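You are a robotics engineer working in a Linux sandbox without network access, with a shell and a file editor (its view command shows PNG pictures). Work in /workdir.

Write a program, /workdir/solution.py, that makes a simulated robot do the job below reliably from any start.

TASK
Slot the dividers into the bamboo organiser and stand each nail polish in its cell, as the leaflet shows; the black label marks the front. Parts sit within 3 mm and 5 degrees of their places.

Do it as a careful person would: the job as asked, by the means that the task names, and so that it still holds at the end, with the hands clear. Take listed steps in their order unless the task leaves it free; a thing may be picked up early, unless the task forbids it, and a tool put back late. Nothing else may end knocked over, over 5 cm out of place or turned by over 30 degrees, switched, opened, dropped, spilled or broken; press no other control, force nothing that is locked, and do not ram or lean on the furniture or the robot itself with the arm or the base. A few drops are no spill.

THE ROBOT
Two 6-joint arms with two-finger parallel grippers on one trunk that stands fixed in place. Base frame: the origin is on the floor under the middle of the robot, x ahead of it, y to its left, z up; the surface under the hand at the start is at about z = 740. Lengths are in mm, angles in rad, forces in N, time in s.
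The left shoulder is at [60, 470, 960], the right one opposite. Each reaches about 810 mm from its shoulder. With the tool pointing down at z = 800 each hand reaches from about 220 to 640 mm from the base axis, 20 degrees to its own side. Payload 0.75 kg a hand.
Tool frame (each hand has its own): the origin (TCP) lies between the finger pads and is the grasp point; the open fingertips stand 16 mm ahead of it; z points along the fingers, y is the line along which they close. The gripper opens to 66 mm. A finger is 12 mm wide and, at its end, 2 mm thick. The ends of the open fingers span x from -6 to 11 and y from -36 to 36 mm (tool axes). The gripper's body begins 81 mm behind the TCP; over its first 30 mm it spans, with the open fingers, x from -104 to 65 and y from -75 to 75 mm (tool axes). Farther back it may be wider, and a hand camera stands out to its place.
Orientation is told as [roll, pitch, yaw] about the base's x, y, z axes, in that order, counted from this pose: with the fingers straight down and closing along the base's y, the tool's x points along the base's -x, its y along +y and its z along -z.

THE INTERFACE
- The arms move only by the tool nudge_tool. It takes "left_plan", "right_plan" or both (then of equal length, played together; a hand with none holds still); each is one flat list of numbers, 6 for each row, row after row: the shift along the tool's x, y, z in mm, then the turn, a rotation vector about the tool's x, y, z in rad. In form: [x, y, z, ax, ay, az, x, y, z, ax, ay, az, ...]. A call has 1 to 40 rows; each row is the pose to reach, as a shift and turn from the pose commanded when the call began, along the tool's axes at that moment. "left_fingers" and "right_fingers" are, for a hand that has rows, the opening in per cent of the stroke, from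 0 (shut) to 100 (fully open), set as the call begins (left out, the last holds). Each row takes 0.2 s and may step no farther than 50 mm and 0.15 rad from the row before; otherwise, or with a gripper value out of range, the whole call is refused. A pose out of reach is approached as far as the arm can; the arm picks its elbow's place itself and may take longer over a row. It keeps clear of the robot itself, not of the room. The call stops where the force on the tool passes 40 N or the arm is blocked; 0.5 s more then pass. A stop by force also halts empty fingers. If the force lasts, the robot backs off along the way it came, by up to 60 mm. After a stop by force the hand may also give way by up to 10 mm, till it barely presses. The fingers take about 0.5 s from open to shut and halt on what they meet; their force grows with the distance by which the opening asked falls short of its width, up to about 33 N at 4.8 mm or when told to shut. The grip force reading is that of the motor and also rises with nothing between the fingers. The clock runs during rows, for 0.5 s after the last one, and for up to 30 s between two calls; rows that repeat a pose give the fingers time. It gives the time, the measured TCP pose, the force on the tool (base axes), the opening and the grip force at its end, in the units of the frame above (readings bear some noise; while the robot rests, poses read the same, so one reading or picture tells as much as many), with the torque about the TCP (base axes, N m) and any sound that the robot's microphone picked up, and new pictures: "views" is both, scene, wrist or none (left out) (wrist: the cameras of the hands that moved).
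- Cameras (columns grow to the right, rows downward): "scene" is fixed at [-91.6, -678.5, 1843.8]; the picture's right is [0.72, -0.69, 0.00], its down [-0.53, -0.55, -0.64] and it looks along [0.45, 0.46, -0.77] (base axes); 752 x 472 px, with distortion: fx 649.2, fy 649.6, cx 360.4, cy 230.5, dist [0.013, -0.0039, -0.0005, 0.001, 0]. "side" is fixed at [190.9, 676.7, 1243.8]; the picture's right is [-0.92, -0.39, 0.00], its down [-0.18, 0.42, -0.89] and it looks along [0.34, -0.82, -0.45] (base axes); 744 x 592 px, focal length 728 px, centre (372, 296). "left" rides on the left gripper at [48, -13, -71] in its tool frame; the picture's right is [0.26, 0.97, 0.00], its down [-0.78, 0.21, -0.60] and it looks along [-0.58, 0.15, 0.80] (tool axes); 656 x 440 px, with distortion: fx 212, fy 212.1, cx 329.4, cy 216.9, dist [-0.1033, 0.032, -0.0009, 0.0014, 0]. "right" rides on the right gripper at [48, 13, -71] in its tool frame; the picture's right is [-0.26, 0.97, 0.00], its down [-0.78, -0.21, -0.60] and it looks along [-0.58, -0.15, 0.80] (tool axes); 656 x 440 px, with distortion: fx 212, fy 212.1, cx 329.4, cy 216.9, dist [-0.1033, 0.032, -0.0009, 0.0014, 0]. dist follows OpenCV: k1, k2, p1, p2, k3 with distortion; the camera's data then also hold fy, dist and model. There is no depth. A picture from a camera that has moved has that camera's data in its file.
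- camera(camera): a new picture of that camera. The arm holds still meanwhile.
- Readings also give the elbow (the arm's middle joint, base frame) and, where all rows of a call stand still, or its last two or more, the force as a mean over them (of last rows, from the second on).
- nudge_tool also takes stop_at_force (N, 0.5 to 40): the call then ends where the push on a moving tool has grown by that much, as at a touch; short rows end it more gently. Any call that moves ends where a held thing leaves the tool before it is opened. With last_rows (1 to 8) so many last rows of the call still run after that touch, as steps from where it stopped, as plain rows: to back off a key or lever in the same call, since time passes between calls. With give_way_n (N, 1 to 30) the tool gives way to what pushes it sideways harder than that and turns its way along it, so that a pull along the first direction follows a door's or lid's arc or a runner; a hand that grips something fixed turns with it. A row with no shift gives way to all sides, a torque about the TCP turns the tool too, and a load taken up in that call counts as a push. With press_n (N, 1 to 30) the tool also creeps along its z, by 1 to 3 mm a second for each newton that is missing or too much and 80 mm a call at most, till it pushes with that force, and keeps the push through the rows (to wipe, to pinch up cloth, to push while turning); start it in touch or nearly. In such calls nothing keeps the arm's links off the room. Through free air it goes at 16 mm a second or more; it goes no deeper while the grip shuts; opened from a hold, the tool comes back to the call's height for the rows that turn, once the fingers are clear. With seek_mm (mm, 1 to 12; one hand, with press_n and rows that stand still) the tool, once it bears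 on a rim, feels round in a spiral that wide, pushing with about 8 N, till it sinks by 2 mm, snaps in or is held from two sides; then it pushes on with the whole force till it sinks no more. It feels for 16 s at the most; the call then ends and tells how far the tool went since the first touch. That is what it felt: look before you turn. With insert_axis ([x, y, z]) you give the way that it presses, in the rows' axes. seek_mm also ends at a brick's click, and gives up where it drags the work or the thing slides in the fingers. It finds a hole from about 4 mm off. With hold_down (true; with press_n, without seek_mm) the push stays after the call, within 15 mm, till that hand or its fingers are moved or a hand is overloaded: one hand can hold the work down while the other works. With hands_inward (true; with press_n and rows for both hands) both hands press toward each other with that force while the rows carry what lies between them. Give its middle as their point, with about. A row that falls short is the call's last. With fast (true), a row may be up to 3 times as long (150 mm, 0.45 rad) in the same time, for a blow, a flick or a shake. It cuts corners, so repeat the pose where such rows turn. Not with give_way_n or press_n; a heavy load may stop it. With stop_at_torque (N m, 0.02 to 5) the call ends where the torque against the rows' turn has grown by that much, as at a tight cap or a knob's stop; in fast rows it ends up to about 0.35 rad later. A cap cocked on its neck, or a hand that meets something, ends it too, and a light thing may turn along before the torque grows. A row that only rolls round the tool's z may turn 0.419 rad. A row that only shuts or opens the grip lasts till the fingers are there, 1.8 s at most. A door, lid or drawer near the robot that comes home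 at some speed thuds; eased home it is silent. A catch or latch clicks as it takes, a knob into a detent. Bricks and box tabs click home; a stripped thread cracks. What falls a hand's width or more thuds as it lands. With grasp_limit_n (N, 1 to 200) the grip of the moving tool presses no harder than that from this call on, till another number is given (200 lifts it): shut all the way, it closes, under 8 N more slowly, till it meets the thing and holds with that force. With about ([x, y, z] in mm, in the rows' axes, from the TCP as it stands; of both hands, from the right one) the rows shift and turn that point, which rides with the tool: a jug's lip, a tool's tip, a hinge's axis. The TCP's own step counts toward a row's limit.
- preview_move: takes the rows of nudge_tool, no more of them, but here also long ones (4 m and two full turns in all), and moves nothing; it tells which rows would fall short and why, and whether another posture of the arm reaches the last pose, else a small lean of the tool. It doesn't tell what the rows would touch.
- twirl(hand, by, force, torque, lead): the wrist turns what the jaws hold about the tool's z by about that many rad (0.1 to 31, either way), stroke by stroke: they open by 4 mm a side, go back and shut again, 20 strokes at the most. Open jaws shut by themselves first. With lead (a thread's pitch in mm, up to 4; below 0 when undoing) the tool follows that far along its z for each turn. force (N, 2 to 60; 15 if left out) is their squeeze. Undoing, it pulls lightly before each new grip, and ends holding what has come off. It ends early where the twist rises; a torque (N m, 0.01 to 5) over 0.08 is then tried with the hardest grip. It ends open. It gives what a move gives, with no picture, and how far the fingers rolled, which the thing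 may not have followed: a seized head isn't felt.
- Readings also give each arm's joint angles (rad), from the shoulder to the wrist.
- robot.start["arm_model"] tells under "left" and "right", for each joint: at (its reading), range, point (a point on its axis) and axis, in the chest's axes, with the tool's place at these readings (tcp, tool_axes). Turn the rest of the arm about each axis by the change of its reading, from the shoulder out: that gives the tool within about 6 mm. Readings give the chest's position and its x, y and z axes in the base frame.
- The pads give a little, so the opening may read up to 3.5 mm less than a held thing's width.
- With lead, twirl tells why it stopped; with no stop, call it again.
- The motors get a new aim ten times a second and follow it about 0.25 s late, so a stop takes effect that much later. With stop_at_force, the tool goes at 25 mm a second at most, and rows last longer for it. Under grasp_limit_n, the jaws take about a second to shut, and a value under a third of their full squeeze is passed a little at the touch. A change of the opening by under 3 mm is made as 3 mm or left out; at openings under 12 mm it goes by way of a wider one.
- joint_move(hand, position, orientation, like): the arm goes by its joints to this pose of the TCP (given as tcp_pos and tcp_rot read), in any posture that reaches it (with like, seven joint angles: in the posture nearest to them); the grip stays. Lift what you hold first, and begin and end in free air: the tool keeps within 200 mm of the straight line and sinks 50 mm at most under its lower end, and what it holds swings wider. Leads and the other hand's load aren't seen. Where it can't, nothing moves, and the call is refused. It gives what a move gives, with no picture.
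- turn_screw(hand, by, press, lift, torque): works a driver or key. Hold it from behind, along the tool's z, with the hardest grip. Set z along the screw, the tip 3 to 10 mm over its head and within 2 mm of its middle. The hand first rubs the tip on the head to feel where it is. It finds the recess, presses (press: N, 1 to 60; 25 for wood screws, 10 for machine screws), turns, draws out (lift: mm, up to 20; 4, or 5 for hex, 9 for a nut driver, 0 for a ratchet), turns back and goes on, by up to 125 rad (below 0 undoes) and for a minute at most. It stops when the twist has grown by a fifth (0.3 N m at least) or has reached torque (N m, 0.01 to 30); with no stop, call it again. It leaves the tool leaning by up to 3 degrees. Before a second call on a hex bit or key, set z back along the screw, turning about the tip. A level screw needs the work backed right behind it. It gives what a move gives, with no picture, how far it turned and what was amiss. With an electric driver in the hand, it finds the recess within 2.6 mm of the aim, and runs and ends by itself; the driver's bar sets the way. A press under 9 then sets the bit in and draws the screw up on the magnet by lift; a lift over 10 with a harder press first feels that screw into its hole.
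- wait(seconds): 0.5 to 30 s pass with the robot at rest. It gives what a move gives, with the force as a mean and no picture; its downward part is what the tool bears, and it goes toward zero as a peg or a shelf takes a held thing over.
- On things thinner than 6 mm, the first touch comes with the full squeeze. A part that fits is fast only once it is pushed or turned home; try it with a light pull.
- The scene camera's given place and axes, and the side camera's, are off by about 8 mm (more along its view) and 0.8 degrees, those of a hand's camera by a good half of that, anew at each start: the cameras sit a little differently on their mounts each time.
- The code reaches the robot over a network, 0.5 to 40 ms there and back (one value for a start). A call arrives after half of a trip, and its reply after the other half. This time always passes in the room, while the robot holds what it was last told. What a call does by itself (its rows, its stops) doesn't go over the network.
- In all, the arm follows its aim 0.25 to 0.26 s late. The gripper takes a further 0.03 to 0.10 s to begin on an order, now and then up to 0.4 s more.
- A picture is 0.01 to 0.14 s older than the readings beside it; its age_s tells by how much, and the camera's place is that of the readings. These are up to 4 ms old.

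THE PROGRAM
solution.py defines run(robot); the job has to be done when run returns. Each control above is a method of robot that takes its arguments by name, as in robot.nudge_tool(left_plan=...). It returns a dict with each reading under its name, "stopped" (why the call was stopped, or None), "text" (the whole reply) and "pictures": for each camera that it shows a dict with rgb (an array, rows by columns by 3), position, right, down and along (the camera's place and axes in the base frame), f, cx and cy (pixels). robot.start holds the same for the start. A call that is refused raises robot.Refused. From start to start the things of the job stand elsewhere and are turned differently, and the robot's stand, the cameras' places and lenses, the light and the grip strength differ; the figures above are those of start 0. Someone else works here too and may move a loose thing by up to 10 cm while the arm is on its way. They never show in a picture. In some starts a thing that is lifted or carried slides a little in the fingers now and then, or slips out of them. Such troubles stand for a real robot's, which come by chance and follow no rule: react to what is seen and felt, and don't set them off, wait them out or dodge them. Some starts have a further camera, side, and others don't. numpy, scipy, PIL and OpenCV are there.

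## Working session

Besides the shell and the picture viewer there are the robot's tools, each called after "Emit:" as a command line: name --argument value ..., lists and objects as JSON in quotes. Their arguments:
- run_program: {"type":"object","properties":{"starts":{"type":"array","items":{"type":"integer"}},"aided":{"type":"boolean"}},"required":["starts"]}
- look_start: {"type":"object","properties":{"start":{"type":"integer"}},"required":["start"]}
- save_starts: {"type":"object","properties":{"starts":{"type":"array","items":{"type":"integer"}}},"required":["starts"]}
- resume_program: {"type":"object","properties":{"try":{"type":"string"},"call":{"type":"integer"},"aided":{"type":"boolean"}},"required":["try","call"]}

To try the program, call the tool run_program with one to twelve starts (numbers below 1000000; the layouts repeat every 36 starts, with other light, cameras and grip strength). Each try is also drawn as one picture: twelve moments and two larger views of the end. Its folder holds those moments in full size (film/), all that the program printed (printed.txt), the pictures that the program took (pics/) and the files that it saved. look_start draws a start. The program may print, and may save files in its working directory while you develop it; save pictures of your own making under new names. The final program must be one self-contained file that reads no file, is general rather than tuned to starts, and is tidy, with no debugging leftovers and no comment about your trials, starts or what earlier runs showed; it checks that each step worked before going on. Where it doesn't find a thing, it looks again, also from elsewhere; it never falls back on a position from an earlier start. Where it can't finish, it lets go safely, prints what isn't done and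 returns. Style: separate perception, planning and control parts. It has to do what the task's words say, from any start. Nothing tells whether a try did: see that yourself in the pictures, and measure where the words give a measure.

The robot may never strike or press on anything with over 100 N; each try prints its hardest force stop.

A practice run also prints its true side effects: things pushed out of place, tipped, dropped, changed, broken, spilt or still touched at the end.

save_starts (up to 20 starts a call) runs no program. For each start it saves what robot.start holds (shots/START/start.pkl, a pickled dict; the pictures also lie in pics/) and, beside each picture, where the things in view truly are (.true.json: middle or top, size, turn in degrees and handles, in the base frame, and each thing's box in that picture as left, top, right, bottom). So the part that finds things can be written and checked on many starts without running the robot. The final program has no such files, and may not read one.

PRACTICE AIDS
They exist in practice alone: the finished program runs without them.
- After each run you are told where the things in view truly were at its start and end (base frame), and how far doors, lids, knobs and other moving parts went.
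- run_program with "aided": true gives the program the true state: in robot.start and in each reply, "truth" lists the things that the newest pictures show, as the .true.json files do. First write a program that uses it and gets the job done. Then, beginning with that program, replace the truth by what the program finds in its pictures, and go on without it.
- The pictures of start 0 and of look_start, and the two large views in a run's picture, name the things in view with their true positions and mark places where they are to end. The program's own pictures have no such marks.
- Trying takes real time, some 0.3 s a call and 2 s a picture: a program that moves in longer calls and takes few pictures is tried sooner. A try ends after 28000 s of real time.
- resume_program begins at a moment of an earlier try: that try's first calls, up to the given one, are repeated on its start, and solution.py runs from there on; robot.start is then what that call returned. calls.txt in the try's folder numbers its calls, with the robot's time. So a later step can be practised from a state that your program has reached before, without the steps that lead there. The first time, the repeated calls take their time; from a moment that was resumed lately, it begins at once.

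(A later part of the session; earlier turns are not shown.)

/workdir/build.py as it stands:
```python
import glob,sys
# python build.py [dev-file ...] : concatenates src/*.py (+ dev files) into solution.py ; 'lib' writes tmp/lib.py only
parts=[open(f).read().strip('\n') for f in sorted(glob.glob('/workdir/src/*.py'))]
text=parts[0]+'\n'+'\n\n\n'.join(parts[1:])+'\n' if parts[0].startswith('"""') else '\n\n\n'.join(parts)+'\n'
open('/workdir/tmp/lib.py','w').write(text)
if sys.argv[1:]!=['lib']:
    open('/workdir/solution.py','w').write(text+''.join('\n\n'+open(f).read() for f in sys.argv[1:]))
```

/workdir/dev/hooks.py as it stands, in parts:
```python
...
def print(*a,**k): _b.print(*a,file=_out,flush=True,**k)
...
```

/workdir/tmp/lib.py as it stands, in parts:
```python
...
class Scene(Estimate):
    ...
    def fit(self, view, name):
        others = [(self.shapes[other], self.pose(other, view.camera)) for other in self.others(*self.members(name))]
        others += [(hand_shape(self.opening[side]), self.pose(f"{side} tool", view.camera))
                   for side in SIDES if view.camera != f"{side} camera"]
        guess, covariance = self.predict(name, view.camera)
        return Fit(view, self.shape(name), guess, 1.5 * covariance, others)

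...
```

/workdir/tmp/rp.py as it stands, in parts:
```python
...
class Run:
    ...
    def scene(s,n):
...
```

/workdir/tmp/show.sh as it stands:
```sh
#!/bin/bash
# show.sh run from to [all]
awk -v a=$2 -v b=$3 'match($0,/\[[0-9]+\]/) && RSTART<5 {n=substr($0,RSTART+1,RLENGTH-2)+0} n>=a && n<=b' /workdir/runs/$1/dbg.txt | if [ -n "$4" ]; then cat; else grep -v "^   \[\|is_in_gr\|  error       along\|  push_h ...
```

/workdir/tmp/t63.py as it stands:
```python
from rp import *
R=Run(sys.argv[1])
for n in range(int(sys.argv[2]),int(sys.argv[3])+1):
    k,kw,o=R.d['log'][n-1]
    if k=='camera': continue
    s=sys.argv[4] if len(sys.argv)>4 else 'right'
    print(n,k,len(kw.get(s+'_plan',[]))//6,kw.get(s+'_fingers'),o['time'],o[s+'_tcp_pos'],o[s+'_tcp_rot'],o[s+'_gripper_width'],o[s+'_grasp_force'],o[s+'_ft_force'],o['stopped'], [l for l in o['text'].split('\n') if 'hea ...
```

Emit:
run_program --starts '[183,184,186,187,188,190]' --aided true

```text
start 183: the program ran to its end; ended at 1645 s after 777 calls; force stops 0; side effects: none; picture: runs/043_start183/film.png
truly, at the start (base frame, mm): long divider middle [562.0, 332.0, 765.0], turned -1.0 degrees; long divider middle [561.0, 266.0, 765.0], turned -1.0 degrees; long divider middle [560.0, 200.0, 765.0], turned -1.0 degrees; short divider middle [562.0, 365.0, 765.0], turned -1.0 degrees; short divider middle [561.0, 299.0, 765.0], turned -1.0 degrees; short divider middle [560.0, 233.0, 765.0], turned -1.0 degrees; short divider middle [559.0, 167.0, 765.0], turned -1.0 degrees; nail polish bottle middle [592.0, -337.0, 784.0], turned -90.0 degrees; nail polish bottle middle [528.0, -263.0, 784.0], turned -90.0 degrees; nail polish bottle middle [464.0, -337.0, 784.0], turned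 -90.0 degrees; nail polish bottle middle [656.0, -263.0, 784.0], turned -90.0 degrees; nail polish bottle middle [464.0, -263.0, 784.0], turned -90.0 degrees; nail polish bottle middle [528.0, -337.0, 784.0], turned -90.0 degrees; nail polish bottle middle [592.0, -263.0, 784.0], turned -90.0 degrees; bamboo organiser middle [540.0, -40.0, 763.0], turned -90.0 degrees; white tray middle [560.0, -300.0, 745.0], turned -90.0 degrees
truly, at the end (base frame, mm): long divider middle [485.0, -36.0, 766.0], turned -90.0 degrees; long divider middle [536.0, -37.0, 766.0], turned -91.0 degrees; long divider middle [587.0, -37.0, 766.0], turned -90.0 degrees; short divider middle [536.0, -114.0, 766.0], turned 180.0 degrees; short divider middle [537.0, -62.0, 766.0], turned 180.0 degrees; short divider middle [537.0, -11.0, 766.0], turned 0.0 degrees; short divider middle [537.0, 40.0, 766.0], turned 0.0 degrees; nail polish bottle middle [592.0, -337.0, 784.0], turned -90.0 degrees; nail polish bottle middle [528.0, -263.0, 784.0], turned -90.0 degrees; nail polish bottle middle [464.0, -337.0, 784.0], turned -90.0 degrees; nail polish bottle middle [656.0, -263.0, 784.0], turned -90.0 degrees; nail polish bottle middle [464.0, -263.0, 784.0], turned -90.0 degrees; nail polish bottle middle [528.0, -337.0, 784.0], turned -90.0 degrees; nail polish bottle middle [592.0, -263.0, 784.0], turned -90.0 degrees; white tray middle [560.0, -300.0, 745.0], turned -90.0 degrees; divider tray middle [560.0, 268.0, 749.0], turned -91.0 degrees
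calls 777 looks 282 real 1742 cpu 264

start 184: the program ran to its end; ended at 938 s after 473 calls; force stops 0; side effects: none; picture: runs/043_start184/film.png
truly, at the start (base frame, mm): long divider middle [568.0, 340.0, 765.0], turned -5.0 degrees; long divider middle [562.0, 274.0, 765.0], turned -5.0 degrees; long divider middle [557.0, 209.0, 765.0], turned -5.0 degrees; short divider middle [571.0, 373.0, 765.0], turned -5.0 degrees; short divider middle [565.0, 307.0, 765.0], turned -5.0 degrees; short divider middle [560.0, 242.0, 765.0], turned -5.0 degrees; short divider middle [554.0, 176.0, 765.0], turned -5.0 degrees; nail polish bottle middle [592.0, -337.0, 784.0], turned -90.0 degrees; nail polish bottle middle [528.0, -263.0, 784.0], turned -90.0 degrees; nail polish bottle middle [464.0, -337.0, 784.0], turned -90.0 degrees; nail polish bottle middle [656.0, -263.0, 784.0], turned -90.0 degrees; nail polish bottle middle [464.0, -263.0, 784.0], turned -90.0 degrees; nail polish bottle middle [528.0, -337.0, 784.0], turned -90.0 degrees; nail polish bottle middle [592.0, -263.0, 784.0], turned -90.0 degrees; bamboo organiser middle [540.0, -40.0, 763.0], turned -90.0 degrees; white tray middle [560.0, -300.0, 745.0], turned -90.0 degrees
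truly, at the end (base frame, mm): long divider middle [489.0, -37.0, 766.0], turned -90.0 degrees; long divider middle [539.0, -37.0, 766.0], turned -90.0 degrees; long divider middle [591.0, -37.0, 766.0], turned -90.0 degrees; short divider middle [540.0, -114.0, 766.0], turned 180.0 degrees; short divider middle [540.0, -62.0, 766.0], turned 0.0 degrees; short divider middle [540.0, -12.0, 766.0], turned 0.0 degrees; short divider middle [540.0, 39.0, 766.0], turned 0.0 degrees; nail polish bottle middle [592.0, -337.0, 784.0], turned -90.0 degrees; nail polish bottle middle [528.0, -263.0, 784.0], turned -90.0 degrees; nail polish bottle middle [464.0, -337.0, 784.0], turned -90.0 degrees; nail polish bottle middle [656.0, -263.0, 784.0], turned -90.0 degrees; nail polish bottle middle [464.0, -263.0, 784.0], turned -90.0 degrees; nail polish bottle middle [528.0, -337.0, 784.0], turned -90.0 degrees; nail polish bottle middle [592.0, -263.0, 784.0], turned -90.0 degrees; white tray middle [560.0, -300.0, 745.0], turned -90.0 degrees; divider tray middle [562.0, 275.0, 749.0], turned -95.0 degrees
calls 473 looks 159 real 1041 cpu 104

start 186: the program ran to its end; ended at 1234 s after 593 calls; force stops 0; side effects: none; picture: runs/043_start186/film.png
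truly, at the start (base frame, mm): long divider middle [565.0, 332.0, 765.0], turned -2.0 degrees; long divider middle [563.0, 266.0, 765.0], turned -2.0 degrees; long divider middle [561.0, 200.0, 765.0], turned -2.0 degrees; short divider middle [566.0, 365.0, 765.0], turned -2.0 degrees; short divider middle [564.0, 299.0, 765.0], turned -2.0 degrees; short divider middle [562.0, 233.0, 765.0], turned -2.0 degrees; short divider middle [560.0, 167.0, 765.0], turned -2.0 degrees; nail polish bottle middle [592.0, -337.0, 784.0], turned -90.0 degrees; nail polish bottle middle [528.0, -263.0, 784.0], turned -90.0 degrees; nail polish bottle middle [464.0, -337.0, 784.0], turned -90.0 degrees; nail polish bottle middle [656.0, -263.0, 784.0], turned -90.0 degrees; nail polish bottle middle [464.0, -263.0, 784.0], turned -90.0 degrees; nail polish bottle middle [528.0, -337.0, 784.0], turned -90.0 degrees; nail polish bottle middle [592.0, -263.0, 784.0], turned -90.0 degrees; bamboo organiser middle [540.0, -40.0, 763.0], turned -90.0 degrees
truly, at the end (base frame, mm): long divider middle [486.0, -38.0, 766.0], turned -90.0 degrees; long divider middle [537.0, -37.0, 766.0], turned -90.0 degrees; long divider middle [588.0, -37.0, 766.0], turned 90.0 degrees; short divider middle [537.0, -114.0, 766.0], turned 0.0 degrees; short divider middle [537.0, -63.0, 766.0], turned 180.0 degrees; short divider middle [537.0, -12.0, 766.0], turned 0.0 degrees; short divider middle [536.0, 39.0, 766.0], turned 0.0 degrees; nail polish bottle middle [592.0, -337.0, 784.0], turned -90.0 degrees; nail polish bottle middle [528.0, -263.0, 784.0], turned -90.0 degrees; nail polish bottle middle [464.0, -337.0, 784.0], turned -90.0 degrees; nail polish bottle middle [656.0, -263.0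, 784.0], turned -90.0 degrees; nail polish bottle middle [464.0, -263.0, 784.0], turned -90.0 degrees; nail polish bottle middle [528.0, -337.0, 784.0], turned -90.0 degrees; nail polish bottle middle [592.0, -263.0, 784.0], turned -90.0 degrees; white tray middle [560.0, -300.0, 745.0], turned -90.0 degrees; divider tray middle [563.0, 265.0, 749.0], turned -92.0 degrees
calls 593 looks 198 real 1312 cpu 163

start 187: the program ran to its end; ended at 1031 s after 510 calls; force stops 0; side effects: none; picture: runs/043_start187/film.png
truly, at the start (base frame, mm): long divider middle [561.0, 330.0, 765.0], turned -1.0 degrees; long divider middle [560.0, 264.0, 765.0], turned -1.0 degrees; long divider middle [559.0, 198.0, 765.0], turned -1.0 degrees; short divider middle [562.0, 363.0, 765.0], turned -1.0 degrees; short divider middle [561.0, 297.0, 765.0], turned -1.0 degrees; short divider middle [560.0, 231.0, 765.0], turned -1.0 degrees; short divider middle [559.0, 165.0, 765.0], turned -1.0 degrees; nail polish bottle middle [592.0, -337.0, 784.0], turned -90.0 degrees; nail polish bottle middle [528.0, -263.0, 784.0], turned -90.0 degrees; nail polish bottle middle [464.0, -337.0, 784.0], turned -90.0 degrees; nail polish bottle middle [656.0, -263.0, 784.0], turned -90.0 degrees; nail polish bottle middle [464.0, -263.0, 784.0], turned -90.0 degrees; nail polish bottle middle [528.0, -337.0, 784.0], turned -90.0 degrees; nail polish bottle middle [592.0, -263.0, 784.0], turned -90.0 degrees; bamboo organiser middle [540.0, -40.0, 763.0], turned -90.0 degrees; divider tray middle [560.0, 264.0, 749.0], turned -91.0 degrees
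truly, at the end (base frame, mm): long divider middle [486.0, -37.0, 766.0], turned -90.0 degrees; long divider middle [537.0, -37.0, 766.0], turned -90.0 degrees; long divider middle [588.0, -38.0, 766.0], turned -90.0 degrees; short divider middle [537.0, -113.0, 766.0], turned 180.0 degrees; short divider middle [537.0, -63.0, 766.0], turned 0.0 degrees; short divider middle [538.0, -11.0, 766.0], turned 0.0 degrees; short divider middle [538.0, 39.0, 766.0], turned 0.0 degrees; nail polish bottle middle [592.0, -337.0, 784.0], turned -90.0 degrees; nail polish bottle middle [528.0, -263.0, 784.0], turned -90.0 degrees; nail polish bottle middle [464.0, -337.0, 784.0], turned -90.0 degrees; nail polish bottle middle [656.0, -263.0, 784.0], turned -90.0 degrees; nail polish bottle middle [464.0, -263.0, 784.0], turned -90.0 degrees; nail polish bottle middle [528.0, -337.0, 784.0], turned -90.0 degrees; nail polish bottle middle [592.0, -263.0, 784.0], turned -90.0 degrees; white tray middle [560.0, -300.0, 745.0], turned -90.0 degrees; divider tray middle [560.0, 265.0, 749.0], turned -91.0 degrees
calls 510 looks 173 real 1111 cpu 128

start 188: the program ran to its end; ended at 1116 s after 545 calls; force stops 0; side effects: none; picture: runs/043_start188/film.png
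truly, at the start (base frame, mm): long divider middle [559.0, 334.0, 765.0], turned -1.0 degrees; long divider middle [559.0, 268.0, 765.0], turned -1.0 degrees; long divider middle [558.0, 202.0, 765.0], turned -1.0 degrees; short divider middle [560.0, 367.0, 765.0], turned -1.0 degrees; short divider middle [559.0, 301.0, 765.0], turned -1.0 degrees; short divider middle [558.0, 235.0, 765.0], turned -1.0 degrees; short divider middle [558.0, 169.0, 765.0], turned -1.0 degrees; nail polish bottle middle [592.0, -337.0, 784.0], turned -90.0 degrees; nail polish bottle middle [528.0, -263.0, 784.0], turned -90.0 degrees; nail polish bottle middle [464.0, -337.0, 784.0], turned -90.0 degrees; nail polish bottle middle [656.0, -263.0, 784.0], turned -90.0 degrees; nail polish bottle middle [464.0, -263.0, 784.0], turned -90.0 degrees; nail polish bottle middle [528.0, -337.0, 784.0], turned -90.0 degrees; nail polish bottle middle [592.0, -263.0, 784.0], turned -90.0 degrees; divider tray middle [559.0, 268.0, 749.0], turned -91.0 degrees; bamboo organiser middle [540.0, -40.0, 763.0], turned -90.0 degrees
truly, at the end (base frame, mm): long divider middle [484.0, -42.0, 766.0], turned -90.0 degrees; long divider middle [535.0, -42.0, 766.0], turned -90.0 degrees; long divider middle [586.0, -42.0, 766.0], turned -90.0 degrees; short divider middle [535.0, -118.0, 766.0], turned 0.0 degrees; short divider middle [535.0, -67.0, 766.0], turned 0.0 degrees; short divider middle [535.0, -16.0, 766.0], turned 0.0 degrees; short divider middle [535.0, 35.0, 766.0], turned 0.0 degrees; nail polish bottle middle [592.0, -337.0, 784.0], turned -90.0 degrees; nail polish bottle middle [528.0, -263.0, 784.0], turned -90.0 degrees; nail polish bottle middle [464.0, -337.0, 784.0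], turned -90.0 degrees; nail polish bottle middle [656.0, -263.0, 784.0], turned -90.0 degrees; nail polish bottle middle [464.0, -263.0, 784.0], turned -90.0 degrees; nail polish bottle middle [528.0, -337.0, 784.0], turned -90.0 degrees; nail polish bottle middle [592.0, -263.0, 784.0], turned -90.0 degrees; white tray middle [560.0, -300.0, 745.0], turned -90.0 degrees; divider tray middle [558.0, 270.0, 749.0], turned -91.0 degrees
calls 545 looks 184 real 1259 cpu 162

start 190: the program ran to its end; ended at 1188 s after 576 calls; force stops 0; side effects: none; picture: runs/043_start190/film.png
truly, at the start (base frame, mm): long divider middle [565.0, 344.0, 765.0], turned -8.0 degrees; long divider middle [556.0, 279.0, 765.0], turned -8.0 degrees; long divider middle [547.0, 213.0, 765.0], turned -8.0 degrees; short divider middle [569.0, 377.0, 765.0], turned -8.0 degrees; short divider middle [561.0, 311.0, 765.0], turned -8.0 degrees; short divider middle [552.0, 246.0, 765.0], turned -8.0 degrees; short divider middle [543.0, 181.0, 765.0], turned -8.0 degrees; nail polish bottle middle [592.0, -337.0, 784.0], turned -90.0 degrees; nail polish bottle middle [528.0, -263.0, 784.0], turned -90.0 degrees; nail polish bottle middle [464.0, -337.0, 784.0], turned -90.0 degrees; nail polish bottle middle [656.0, -263.0, 784.0], turned -90.0 degrees; nail polish bottle middle [464.0, -263.0, 784.0], turned -90.0 degrees; nail polish bottle middle [528.0, -337.0, 784.0], turned -90.0 degrees; nail polish bottle middle [592.0, -263.0, 784.0], turned -90.0 degrees; bamboo organiser middle [540.0, -40.0, 763.0], turned -90.0 degrees; divider tray middle [556.0, 279.0, 749.0], turned -98.0 degrees
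truly, at the end (base frame, mm): long divider middle [485.0, -37.0, 766.0], turned -90.0 degrees; long divider middle [536.0, -37.0, 766.0], turned -90.0 degrees; long divider middle [587.0, -36.0, 766.0], turned -90.0 degrees; short divider middle [536.0, -113.0, 766.0], turned 0.0 degrees; short divider middle [537.0, -62.0, 766.0], turned -180.0 degrees; short divider middle [537.0, -11.0, 766.0], turned 0.0 degrees; short divider middle [535.0, 40.0, 766.0], turned 0.0 degrees; nail polish bottle middle [592.0, -337.0, 784.0], turned -90.0 degrees; nail polish bottle middle [528.0, -263.0, 784.0], turned -90.0 degrees; nail polish bottle middle [464.0, -337.0, 784.0], turned -90.0 degrees; nail polish bottle middle [656.0, -263.0, 784.0], turned -90.0 degrees; nail polish bottle middle [464.0, -263.0, 784.0], turned -90.0 degrees; nail polish bottle middle [528.0, -337.0, 784.0], turned -90.0 degrees; nail polish bottle middle [592.0, -263.0, 784.0], turned -90.0 degrees; white tray middle [560.0, -300.0, 745.0], turned -90.0 degrees; divider tray middle [556.0, 279.0, 749.0], turned -98.0 degrees
calls 576 looks 193 real 1299 cpu 171
```

```bash
cd /workdir; python tmp/ev.py 043; cp -r src tmp/src_043
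```

```text
== 043_start183
[33] d2: 60°F-119c48 <66 anew> 0°F3c HOME
[103] d4: 59°F-118c <136 anew> 0°F3c HOME
[173] d6: 0°F-3c10 HOME
[229] d1: 91°E-22c14 <261 anew> 90°F-26c8 94°F-26c2 <271 N> 94°F-96c25 <293 N> 93°E-29c36 <330 anew> 90°F-26c7 HOME
[370] d3: 0°F-22c HOME
[416] d5: 87°E-22c <449 anew> 90°F26c9 94°F26c <460 N> <496 NF> <530 NF> 95°F-79c15 <558 anew> 0°F-22c HOME
[598] d7: 90°E-29c <619 moved> 90°E-22c <648 anew> 90°F26c4 94°F26c <659 N> <699 NF> 92°F-96c19 <727 anew> 0°F-17c HOME
== 043_start184
[33] d2: 0°F3c7 HOME
[80] d4: 0°F-3c10 HOME
[133] d6: 59°F119c20 <165 anew> 0°F3c HOME
[202] d1: 91°E22c8 <234 anew> 90°F25c7 HOME
[274] d3: 8°F-22c HOME
[327] d5: 0°F-22c HOME
[374] d7: 89°E22c <406 anew> 90°F-25c9 <423 anew> 0°F-19c HOME
== 043_start186
[33] d2: 59°F-118c <58 SLIP> 89°E-125c11 <90 anew> 90°F25c8 <98 N> 92°F-79c31 <128 anew> 0°F3c HOME
[164] d4: 0°F3c8 HOME
[211] d6: 0°F3c7 HOME
[258] d1: 0°F-22c HOME
[305] d3: 90°E73c5 <337 anew> 90°F-25c9 94°F-25c4 <349 N> 92°F-96c16 <379 anew> 0°F-22c HOME
[415] d5: 87°E-29c <448 anew> 90°F-25c9 94°F-25c <461 N> 93°F-79c14 <491 anew> 0°F-22c HOME
[527] d7: 8°F-17c HOME
== 043_start187
[33] d2: 0°F3c8 HOME
[95] d4: 0°F3c6 HOME
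[141] d6: 0°F3c6 HOME
[187] d1: 0°F-22c9 HOME
[234] d3: 0°F-22c HOME
[281] d5: 0°F-22c HOME
[327] d7: 88°E29c <362 anew> 90°F94c10 <371 N> 88°E-26c11 <408 anew> 90°F94c10 <416 N> 85°E-29c9 <445 anew> 90°F29c8 <461 anew> 0°F-20c HOME
== 043_start188
[33] d2: 59°F-121c19 <66 anew> 0°F3c HOME
[103] d4: 0°F3c6 HOME
[149] d6: 0°F3c5 HOME
[198] d1: 0°F-22c <231 the organiser has been moved> <236 the organiser has been moved> <247 the organiser has been moved> <252 the organiser has been moved> <260 anew> 0°F-22c HOME
[301] d3: 91°E22c <333 anew> 90°F26c8 94°F26c1 HOME
[375] d5: 90°E-29c6 <407 anew> 90°F26c8 HOME
[447] d7: 106°E-29c <479 anew> 90°F26c8 <495 anew> 0°F-19c HOME
== 043_start190
[36] d2: 60°F-118c15 <68 anew> 0°F3c HOME
[105] d4: 31°F-118c <137 anew> 0°F3c HOME
[174] d6: 59°F-118c <206 anew> 0°F3c HOME
[243] d1: 91°E-22c2 <275 anew> 90°F-26c8 <283 N> 92°F-97c28 <313 anew> 0°F-22c HOME
[349] d3: 0°F-22c2 HOME
[398] d5: 88°E-29c <431 anew> 90°F-26c9 HOME
[472] d7: 108°E29c <503 anew> 90°F-26c8 <519 anew> 0°F-19c HOME
```

```bash
cd /workdir && bash tmp/show.sh 043_start188 215 275 all | cut -c1-250
```

```text
[217] t=447 hover divider 1
   [220] right: orgr 0.72/681 s-1.0 orgr 0.51/664 s-1.0 orgr 0.49/654 s-1.0 orgr 0.72/682 s-1.0 orgr 0.63/686 s-1.0 
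   [221] left : orgr 0.82/1190 s-1.0 
   [220] right: div1 0.72/151 s-1.0 | div1 true-est [-1.2 -0.1  0.4] tilt 5
   [221] left : div1 0.93/111 s-1.0 | div1 true-est [-1.2 -0.1  0.6] tilt 5
      hover       along 6.4 side [ 0.5 -2.3] up [22.8 42.2] F [1.0, -0.8, 4.5]
   [226] right: orgr 0.70/566 s-1.0 orgr 0.48/568 s-1.0 orgr 0.47/556 s-1.0 orgr 0.59/547 s-1.0 orgr 0.61/632 s-1.0 
   [227] left : orgr 0.69/1112 s-1.0 orgr 0.75/1033 s-1.0 orgr 0.64/938 s-1.0 orgr 0.67/886 s-1.0 orgr 0.54/1170 s-1.0 
   [226] right: div1 0.60/141 s-1.0 | div1 true-est [-0.8 -0.1  0.3] tilt 4
   [227] left : div1 0.99/110 s-1.0 | div1 true-est [-0.8 -0.1  0.5] tilt 4
      enter_near_groove along 1.2 side [-0.4 -0.5] up [-7.7  6.7] F [8.7, -11.3, -5.9]
      enter_far_groove along 1.2 side [-0.4 -0.5] up [-7.7  6.7] F [8.7, -11.3, -5.9]
      enter_far_groove along 0.9 side [0.5 0.5] up [-7.2  5.8] F [-2.5, 10.0, 3.7]
   [230] right: orgr 0.69/536 s-1.0 orgr 0.47/548 s-1.0 orgr 0.44/530 s-1.0 orgr 0.61/528 s-1.0 orgr 0.60/629 s-1.0 
   [231] left : orgr 0.65/1070 s-1.0 orgr 0.76/992 s-1.0 orgr 0.60/879 s-1.0 orgr 0.68/878 s-1.0 orgr 0.56/1101 s-1.0 
[231] TROUBLE the organiser has been moved
[232] t=481 hover divider 1
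   [235] right: orgr 0.57/682 s-1.0 orgr 0.37/657 s-1.0 orgr 0.79/659 s-1.0 orgr 0.56/680 s-1.0 orgr 0.49/691 s-1.0 
   [236] left : orgr 0.83/1054 s-1.0 
[236] TROUBLE the organiser has been moved
[237] t=487 hover divider 1
   [240] right: orgr 0.71/679 s-1.0 orgr 0.52/651 s-1.0 orgr 0.50/650 s-1.0 orgr 0.71/679 s-1.0 orgr 0.64/688 s-1.0 
   [241] left : orgr 0.81/1177 s-1.0 
   [240] right: div1 0.64/149 s-1.0 | div1 true-est [-1.6  0.3  0.1] tilt 4
   [241] left : div1 0.86/109 s-1.0 | div1 true-est [-1.5  0.2  0.7] tilt 4
      hover       along 4.2 side [-0.2 -0.2] up [24.  40.7] F [-0.8, 0.1, 4.1]
   [246] right: orgr 0.71/569 s-1.0 orgr 0.49/569 s-1.0 orgr 0.47/564 s-1.0 orgr 0.61/547 s-1.0 orgr 0.61/642 s-1.0 
   [247] left : orgr 0.66/1033 s-1.0 orgr 0.81/958 s-1.0 orgr 0.61/875 s-1.0 orgr 0.69/846 s-1.0 orgr 0.54/1111 s-1.0 
[247] TROUBLE the organiser has been moved
[248] t=508 hover divider 1
   [251] right: orgr 0.57/666 s-1.0 orgr 0.37/645 s-1.0 orgr 0.80/638 s-1.0 orgr 0.57/666 s-1.0 orgr 0.50/675 s-1.0 
   [252] left : orgr 0.86/1040 s-1.0 
[252] TROUBLE the organiser has been moved
[253] t=513 set_down left
      rest [315. 325. 780.] z-axis [ 0. -0.  1.] x-axis [-0.15 -0.99  0.  ]
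   [255] right: orgr 0.74/376 s-1.0 orgr 0.68/266 s-1.0 orgr 0.60/466 s-1.0 orgr 0.34/87 s-1.0 orgr 0.38/591 s-1.0 
   [256] left : orgr 0.00/0 s-1.0 
   [255] right: rack 0.70/241 s-1.0 rack 0.71/247 s-1.0 rack 0.73/247 s-1.0 rack 0.58/223 s-1.0 rack 0.49/229 s-1.0 
   [256] left : rack 0.91/337 s-1.0 
   [255] right: div1 0.74/115 s-1.0 | div1 true-est [ 0.1  0.1 -3.1] tilt 1
   [256] left : div1 0.67/111 s-1.0 | div1 true-est [-0.4 -0.4 -2.1] tilt 1
[260] TROUBLE short divider 1 cannot be brought to its place as it is held
      is_in_grooves along 27.0 side [359.6 153.6] up [-42.8 -43.6] F [1.1, 0.0, -8.7]
[261] t=534 take divider 1
      grip divider 1 [315. 325. 780.] z-axis [ 0. -0.  1.] x-axis [-0.15 -0.99  0.  ] open 19 width 5 crowd 0 held [-22.  -0. -15.] tilt 10
   [263] left : div1 0.99/205 s-1.0 
   [265] left : div1 0.94/191 s-1.0 
[269] t=550 hover divider 1
   [272] right: orgr 0.72/663 s-1.0 orgr 0.50/638 s-1.0 orgr 0.49/644 s-1.0 orgr 0.57/596 s-1.0 orgr 0.66/685 s-1.0 
   [273] left : orgr 0.80/1144 s-1.0 orgr 0.75/1046 s-1.0 orgr 0.75/1013 s-1.0 orgr 0.69/997 s-1.0 orgr 0.50/1194 s-1.0 
   [272] right: div1 0.73/147 s-1.0 | div1 true-est [-1.5 -0.2  0.6] tilt 3
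   [273] left : div1 0.61/112 s-1.0 | div1 true-est [-1.4 -0.4  0.8] tilt 3
      hover       along 1.8 side [2.2 0.4] up [23.2 31.2] F [1.4, -1.3, 4.9]
```

```bash
cd /workdir && grep -c "organiser has been moved" runs/03[6-9]*/dbg.txt runs/04*/dbg.txt | grep -v ":0"; cat > tmp/t82.py <<'E'
from rp import *
R=Run('043_start188'); ims=[]
for n in (231,247):
    sc,v=R.scene(n); f=sc.fit(v,'organiser')
    im=cv2.resize(v.rgb[:,:,::-1].astype(np.uint8),None,fx=2,fy=2,interpolation=cv2.INTER_CUBIC); raw=im.copy()
    for p,g in zip(f.pixels,f.good): cv2.circle(im,tuple(int(round(16*c)) for c in (p+.5)*2-.5),20,(255,0,0) if g else (0,0,255),-1,cv2.LINE_AA,4)
    print(f.share,f.in_view); ims.append(np.vstack([raw[:620],im[:620]]))
cv2.imwrite('a.png',ims[0])
E
cd tmp; python t82.py; sed -n 215,235p ../src/30_vision.py
```

```text
runs/036_start112/dbg.txt:2
runs/036_start126/dbg.txt:2
runs/043_start188/dbg.txt:4
0.6554622054100037 1071
0.6634241342544556 1028
        washed_out = scan.glare[:, 4:-4].min(1)
        self.share = float(self.count / np.where(self.good, 1, 1 - 0.75 * washed_out).sum())
        if isinstance(self.shape, BottleShape):
            self.share *= min(1.0, self._fill() / 0.3)
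        orthogonal, self.matrix = np.linalg.qr(scan.jacobian * np.sqrt(weight)[:, None])
        self.target = orthogonal.T @ (residual * np.sqrt(weight))

    def _fill(self):
        """How much of what lies just inside a bottle's outline has its colour; glare counts little."""
        axis = self.view.project(apply(self.pose, np.outer([20, 30, 50, 60, 70], Z)))
        nearest = axis[np.linalg.norm(self.pixels[:, None] - axis, axis=2).argmin(1)]
        inside = self.view.sample(np.stack([self.pixels + (nearest - self.pixels) * part for part in (0.25, 0.5)]))
        return likeness(inside, self.shape.colour).sum() / (1 - 0.75 * glare(inside)).sum()


def table_grid(height, cell):
    x, y = np.meshgrid(np.arange(150, 860, cell), np.arange(-720, 720, cell), indexing="ij")
    return np.stack([x, y, np.full(x.shape, height)], -1).astype(float)


def propose_wood(view, shape, count=6, cell=5.0):
```

View /workdir/tmp/a.png

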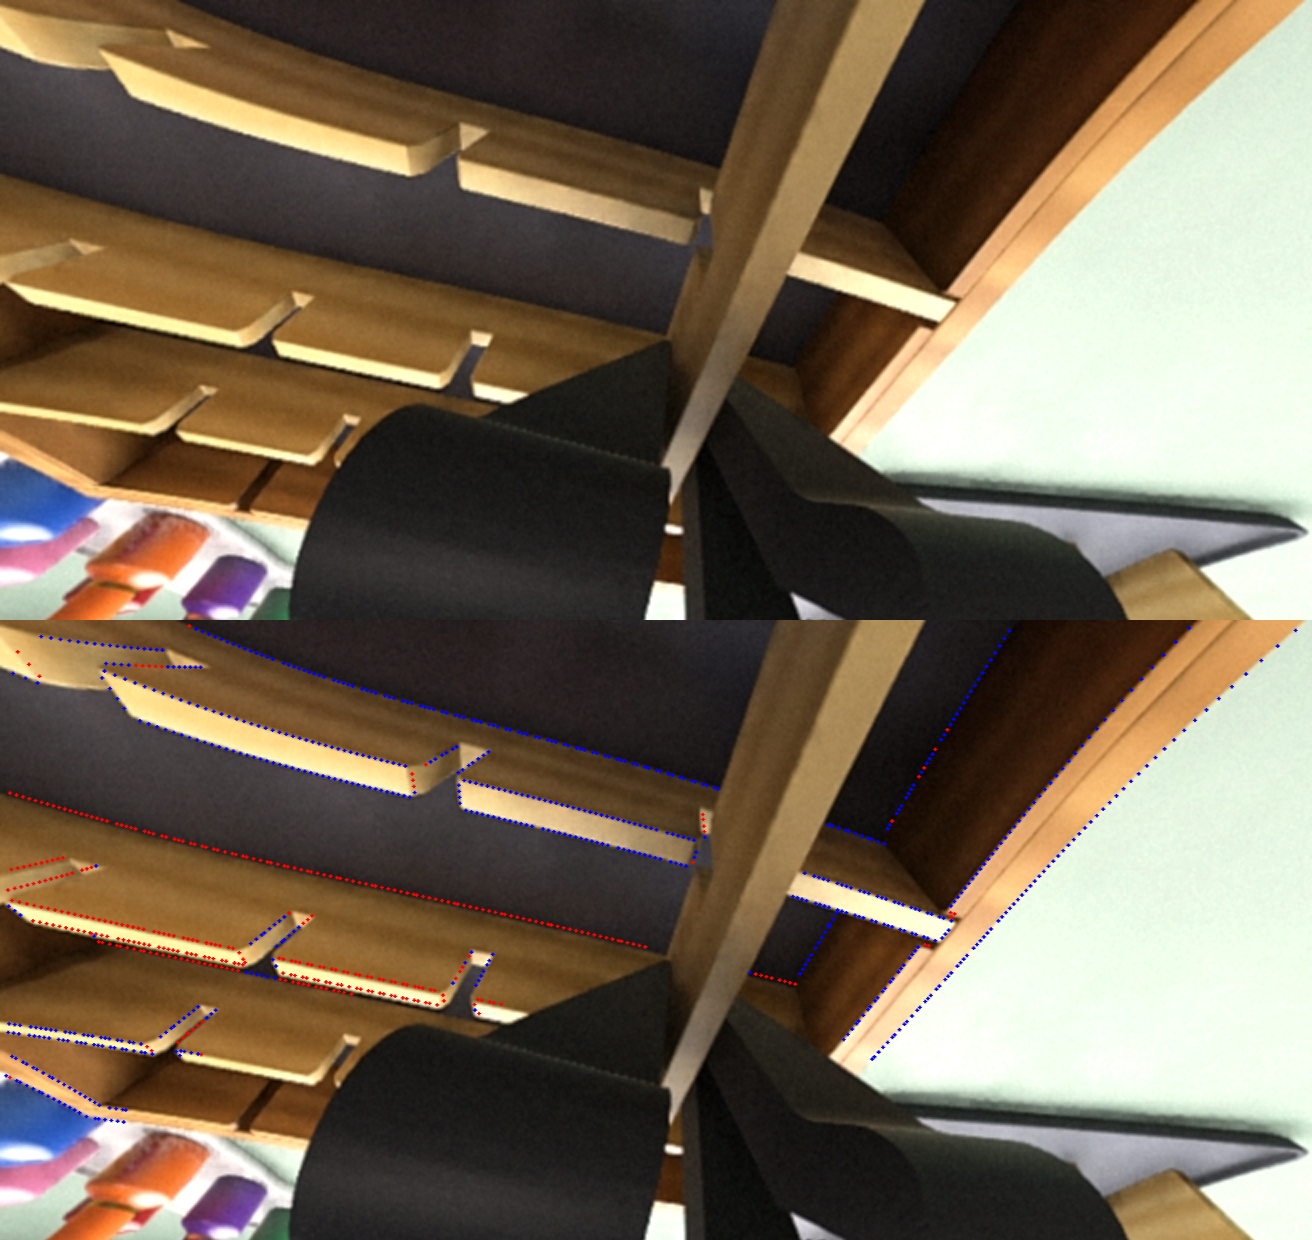

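```bash
cd /workdir && grep -n "observe(" src/*; bash tmp/show.sh 043_start186 330 352 all | cut -c1-200; cd tmp; python t63.py 043_start186 338 350 left; ls ../dev; head -5 ../runs/043_start186/calls.txt | cut -c1-200; sed -n 345,351p ../runs/043_start186/calls.txt | cut -c1-200
```

```text
src/80_worker.py:26:    def observe(self, cameras, names):
src/90_job.py:252:        if name not in self.observe([other_hand(hand_for(name)), hand_for(name)], ["organiser", name]):
[330] t=679 hover divider 3
[330] t=679 set_down left
      rest [372. 124. 787.] z-axis [ 0.19  0.98 -0.  ] x-axis [ 0.98 -0.19 -0.  ]
   [332] right: orgr 0.86/532 s-1.0 
   [333] left : orgr 0.93/375 s-1.0 
   [332] right: rack 0.82/190 s-1.0 
   [333] left : rack 0.90/275 s-1.0 
   [332] right: div3 0.92/75 s-1.0 div3 0.92/76 s-1.0 div3 0.90/73 s-1.0 | div3 true-est [-1.8  1.  -0.4] tilt 89
   [333] left : div3 0.91/140 s-1.0 div3 0.88/137 s-1.0 div3 0.69/140 s-1.0 | div3 true-est [-1.3  0.6 -0.6] tilt 89
[337] TROUBLE short divider 3 cannot be brought to its place as it is held
      is_in_grooves along 12.8 side [83.8 83.9] up [2.3 2.1] F [-1.2, 0.7, -7.4]
[337] t=693 take divider 3
      grip divider 3 [372. 124. 787.] z-axis [ 0.19  0.98 -0.  ] x-axis [ 0.98 -0.19 -0.  ] open 52 width 5 crowd 9 held [-25.  -3. -18.] tilt -0
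   [339] left : orgr 0.90/689 s-1.0 div3 0.88/225 s-1.0 div3 0.87/225 s-1.0 div3 0.68/229 s-1.0 | div3 true-est [-0.8 -2.7 -2.5] tilt 90
   [341] left : orgr 0.86/691 s-1.0 div3 0.84/251 s-1.0 div3 0.84/252 s-1.0 div3 0.65/258 s-1.0 | div3 true-est [-0.8 -2.  -1.7] tilt 90
      grip divider 3 [373. 125. 787.] z-axis [ 0.19  0.98 -0.08] x-axis [ 0.98 -0.19 -0.01] open 52 width 5 crowd 4 held [-25.  -2. -18.] tilt -0
   [343] left : orgr 0.91/688 s-1.0 div3 0.91/224 s-1.0 div3 0.92/224 s-1.0 div3 0.71/227 s-1.0 | div3 true-est [-0.8 -1.8 -1.5] tilt 90
   [345] left : orgr 0.89/683 s-1.0 div3 0.82/250 s-1.0 div3 0.85/252 s-1.0 div3 0.60/258 s-1.0 | div3 true-est [-0.9 -1.5 -1.2] tilt 90
[349] TROUBLE short divider 3 is not in the fingers
[351] t=718 seek divider 3
338 nudge_tool 18 78.78787878787878 698.2 [347.0, 157.3, 835.9] [-0.777, 0.012, -0.215] 52.0 0.0 [2.0, -1.4, 4.8] None []
340 nudge_tool 8 None 700.8 [340.9, 133.7, 812.0] [-0.853, 0.018, -0.227] 52.0 0.1 [-9.9, 4.0, 4.7] None []
342 nudge_tool 11 78.78787878787878 704.6 [347.8, 158.3, 837.9] [-0.782, 0.016, -0.218] 52.0 0.0 [2.2, -0.8, 4.9] None []
344 nudge_tool 8 None 707.2 [341.6, 133.5, 810.3] [-0.789, 0.007, -0.222] 52.0 0.0 [-8.3, 6.5, 4.6] None []
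346 nudge_tool 5 None 709.1 [339.8, 119.7, 798.2] [-0.801, 0.0, -0.215] 52.0 0.1 [-7.1, 6.1, 4.9] None []
347 nudge_tool 4 None 710.5 [337.1, 110.6, 790.7] [-0.801, 0.0, -0.215] 52.0 0.0 [-6.4, 6.5, 5.4] None []
348 nudge_tool 11 None 713.2 [336.7, 110.4, 821.5] [-0.803, -0.002, -0.22] 52.0 0.0 [6.4, -5.4, -8.0] None []
349 nudge_tool 4 0.0 714.6 [336.4, 110.8, 823.7] [-0.805, -0.007, -0.22] 0.0 12.8 [9.7, -5.0, -6.7] None []
350 nudge_tool 4 21.21212121212121 716.3 [336.6, 110.3, 824.2] [-0.807, -0.009, -0.22] 14.0 0.0 [6.1, -4.0, -5.4] None []
core.py
counter
exp1.py
exp2.py
exp3.py
exp_side.py
hooks.py
kin0.py
opts.json
1 0.8 s joint_move
2 1.6 s joint_move
3 5.4 s nudge_tool
4 5.4 s camera
5 5.4 s camera
345 707.2 s camera
346 709.1 s nudge_tool
347 710.5 s nudge_tool
348 713.2 s nudge_tool
349 714.6 s nudge_tool
350 716.3 s nudge_tool
351 718.3 s nudge_tool
```

```bash
cd /workdir && cat > dev/exp_scoop.py <<'E'
import numpy as np, cv2
from scipy.spatial.transform import Rotation
def run(robot):
    r=robot.wait(seconds=0.5)
    R=Rotation.from_euler('xyz',r['left_tcp_rot']).as_matrix()@np.diag([-1,1,-1.])
    up=R.T@np.array([0,0,1.])
    def look(tag,r):
        a=robot.camera(camera='left'); b=robot.camera(camera='right')
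        t=[t for t in a.get('truth',[])+b.get('truth',[]) if 'divider' in t['name'] and 'tray' not in t['name'] and t['centre'][2]>772]
        print(tag,r['left_tcp_pos'],r['left_gripper_width'],[(x['centre'],x['yaw'],x['tilt']) for x in t[:1]])
        cv2.imwrite('s_%s.png'%tag,np.hstack([a['pictures']['left']['rgb'],b['pictures']['right']['rgb']])[:,:,::-1])
    look('0',r)
    for i,h in enumerate((18,6,6,6,6)):
        r=robot.nudge_tool(left_plan=[float(v) for p in (0.33,0.66,1) for v in list(up*h*p)+[0,0,0]]); look('r%d'%i,r)
    for i,w in enumerate((60,40,20,0)):
        r=robot.nudge_tool(left_plan=[0]*18,left_fingers=w); look('w%d'%i,r)
E
cp dev/exp_scoop.py solution.py
```

```text
(no output)
```

Emit:
resume_program --try "043_start186" --call 347 --aided true

```text
start 186: the program ran to its end; ended at 723 s after 30 calls; force stops 0; side effects: none; picture: runs/044_start186/film.png
truly, at the start (base frame, mm): long divider middle [565.0, 332.0, 765.0], turned -2.0 degrees; long divider middle [563.0, 266.0, 765.0], turned -2.0 degrees; long divider middle [561.0, 200.0, 765.0], turned -2.0 degrees; short divider middle [566.0, 365.0, 765.0], turned -2.0 degrees; short divider middle [564.0, 299.0, 765.0], turned -2.0 degrees; short divider middle [562.0, 233.0, 765.0], turned -2.0 degrees; short divider middle [560.0, 167.0, 765.0], turned -2.0 degrees; nail polish bottle middle [592.0, -337.0, 784.0], turned -90.0 degrees; nail polish bottle middle [528.0, -263.0, 784.0], turned -90.0 degrees; nail polish bottle middle [464.0, -337.0, 784.0], turned -90.0 degrees; nail polish bottle middle [656.0, -263.0, 784.0], turned -90.0 degrees; nail polish bottle middle [464.0, -263.0, 784.0], turned -90.0 degrees; nail polish bottle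 middle [528.0, -337.0, 784.0], turned -90.0 degrees; nail polish bottle middle [592.0, -263.0, 784.0], turned -90.0 degrees; bamboo organiser middle [540.0, -40.0, 763.0], turned -90.0 degrees
truly, at the end (base frame, mm): long divider middle [280.0, -8.0, 766.0], turned -101.0 degrees; long divider middle [330.0, -18.0, 766.0], turned -101.0 degrees; long divider middle [380.0, -28.0, 766.0], turned 79.0 degrees; short divider middle [566.0, 364.0, 765.0], turned -2.0 degrees; short divider middle [564.0, 298.0, 765.0], turned -2.0 degrees; short divider middle [363.0, 91.0, 788.0], turned -2.0 degrees; short divider middle [344.0, 58.0, 766.0], turned -11.0 degrees; nail polish bottle middle [592.0, -337.0, 784.0], turned -90.0 degrees; nail polish bottle middle [528.0, -263.0, 784.0], turned -90.0 degrees; nail polish bottle middle [464.0, -337.0, 784.0], turned -90.0 degrees; nail polish bottle middle [656.0, -263.0, 784.0], turned -90.0 degrees; nail polish bottle middle [464.0, -263.0, 784.0], turned -90.0 degrees; nail polish bottle middle [528.0, -337.0, 784.0], turned -90.0 degrees; nail polish bottle middle [592.0, -263.0, 784.0], turned -90.0 degrees; bamboo organiser middle [330.0, -18.0, 763.0], turned -101.0 degrees; divider tray middle [563.0, 265.0, 749.0], turned -92.0 degrees
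0 [337.3, 110.3, 790.9] 52.0 [([367.0, 106.0, 788.0], -11.0, 90)]
r0 [334.8, 112.1, 793.8] 52.0 [([367.0, 106.0, 788.0], -11.0, 90)]
r1 [335.2, 112.2, 800.7] 52.0 [([367.0, 106.0, 788.0], -11.0, 90)]
r2 [335.3, 111.8, 806.8] 52.0 [([367.0, 106.0, 788.0], -11.0, 90)]
r3 [335.0, 112.0, 811.5] 52.0 [([367.0, 105.0, 790.0], -10.0, 85)]
r4 [335.5, 111.6, 818.9] 52.0 [([367.0, 104.0, 794.0], -10.0, 74)]
w0 [335.4, 111.7, 819.2] 40.1 [([366.0, 101.0, 796.0], -9.0, 68)]
w1 [335.3, 111.8, 819.4] 26.1 [([363.0, 91.0, 788.0], -2.0, 90)]
w2 [335.4, 111.9, 819.8] 13.1 [([363.0, 91.0, 788.0], -2.0, 90)]
w3 [335.3, 112.1, 820.3] 0.0 [([363.0, 91.0, 788.0], -2.0, 90)]
```

```bash
cd /workdir && python build.py && ls runs/044_start186 | head -30 && python - <<'E'
import cv2,numpy as np
ims=[]
for t in ('0','r2','r4','w0'):
    im=cv2.imread('runs/044_start186/s_%s.png'%t); a=im[20:300,150:520]; b=im[40:320,656+140:656+510]
    ims.append(np.vstack([a,b]))
cv2.imwrite('tmp/a.png',cv2.resize(np.hstack(ims),None,fx=1.2,fy=1.2,interpolation=cv2.INTER_CUBIC))
E
```

```text
calls.txt
film
film.png
pics
printed.txt
s_0.png
s_r0.png
s_r1.png
s_r2.png
s_r3.png
s_r4.png
s_w0.png
s_w1.png
s_w2.png
s_w3.png
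solution.py
```

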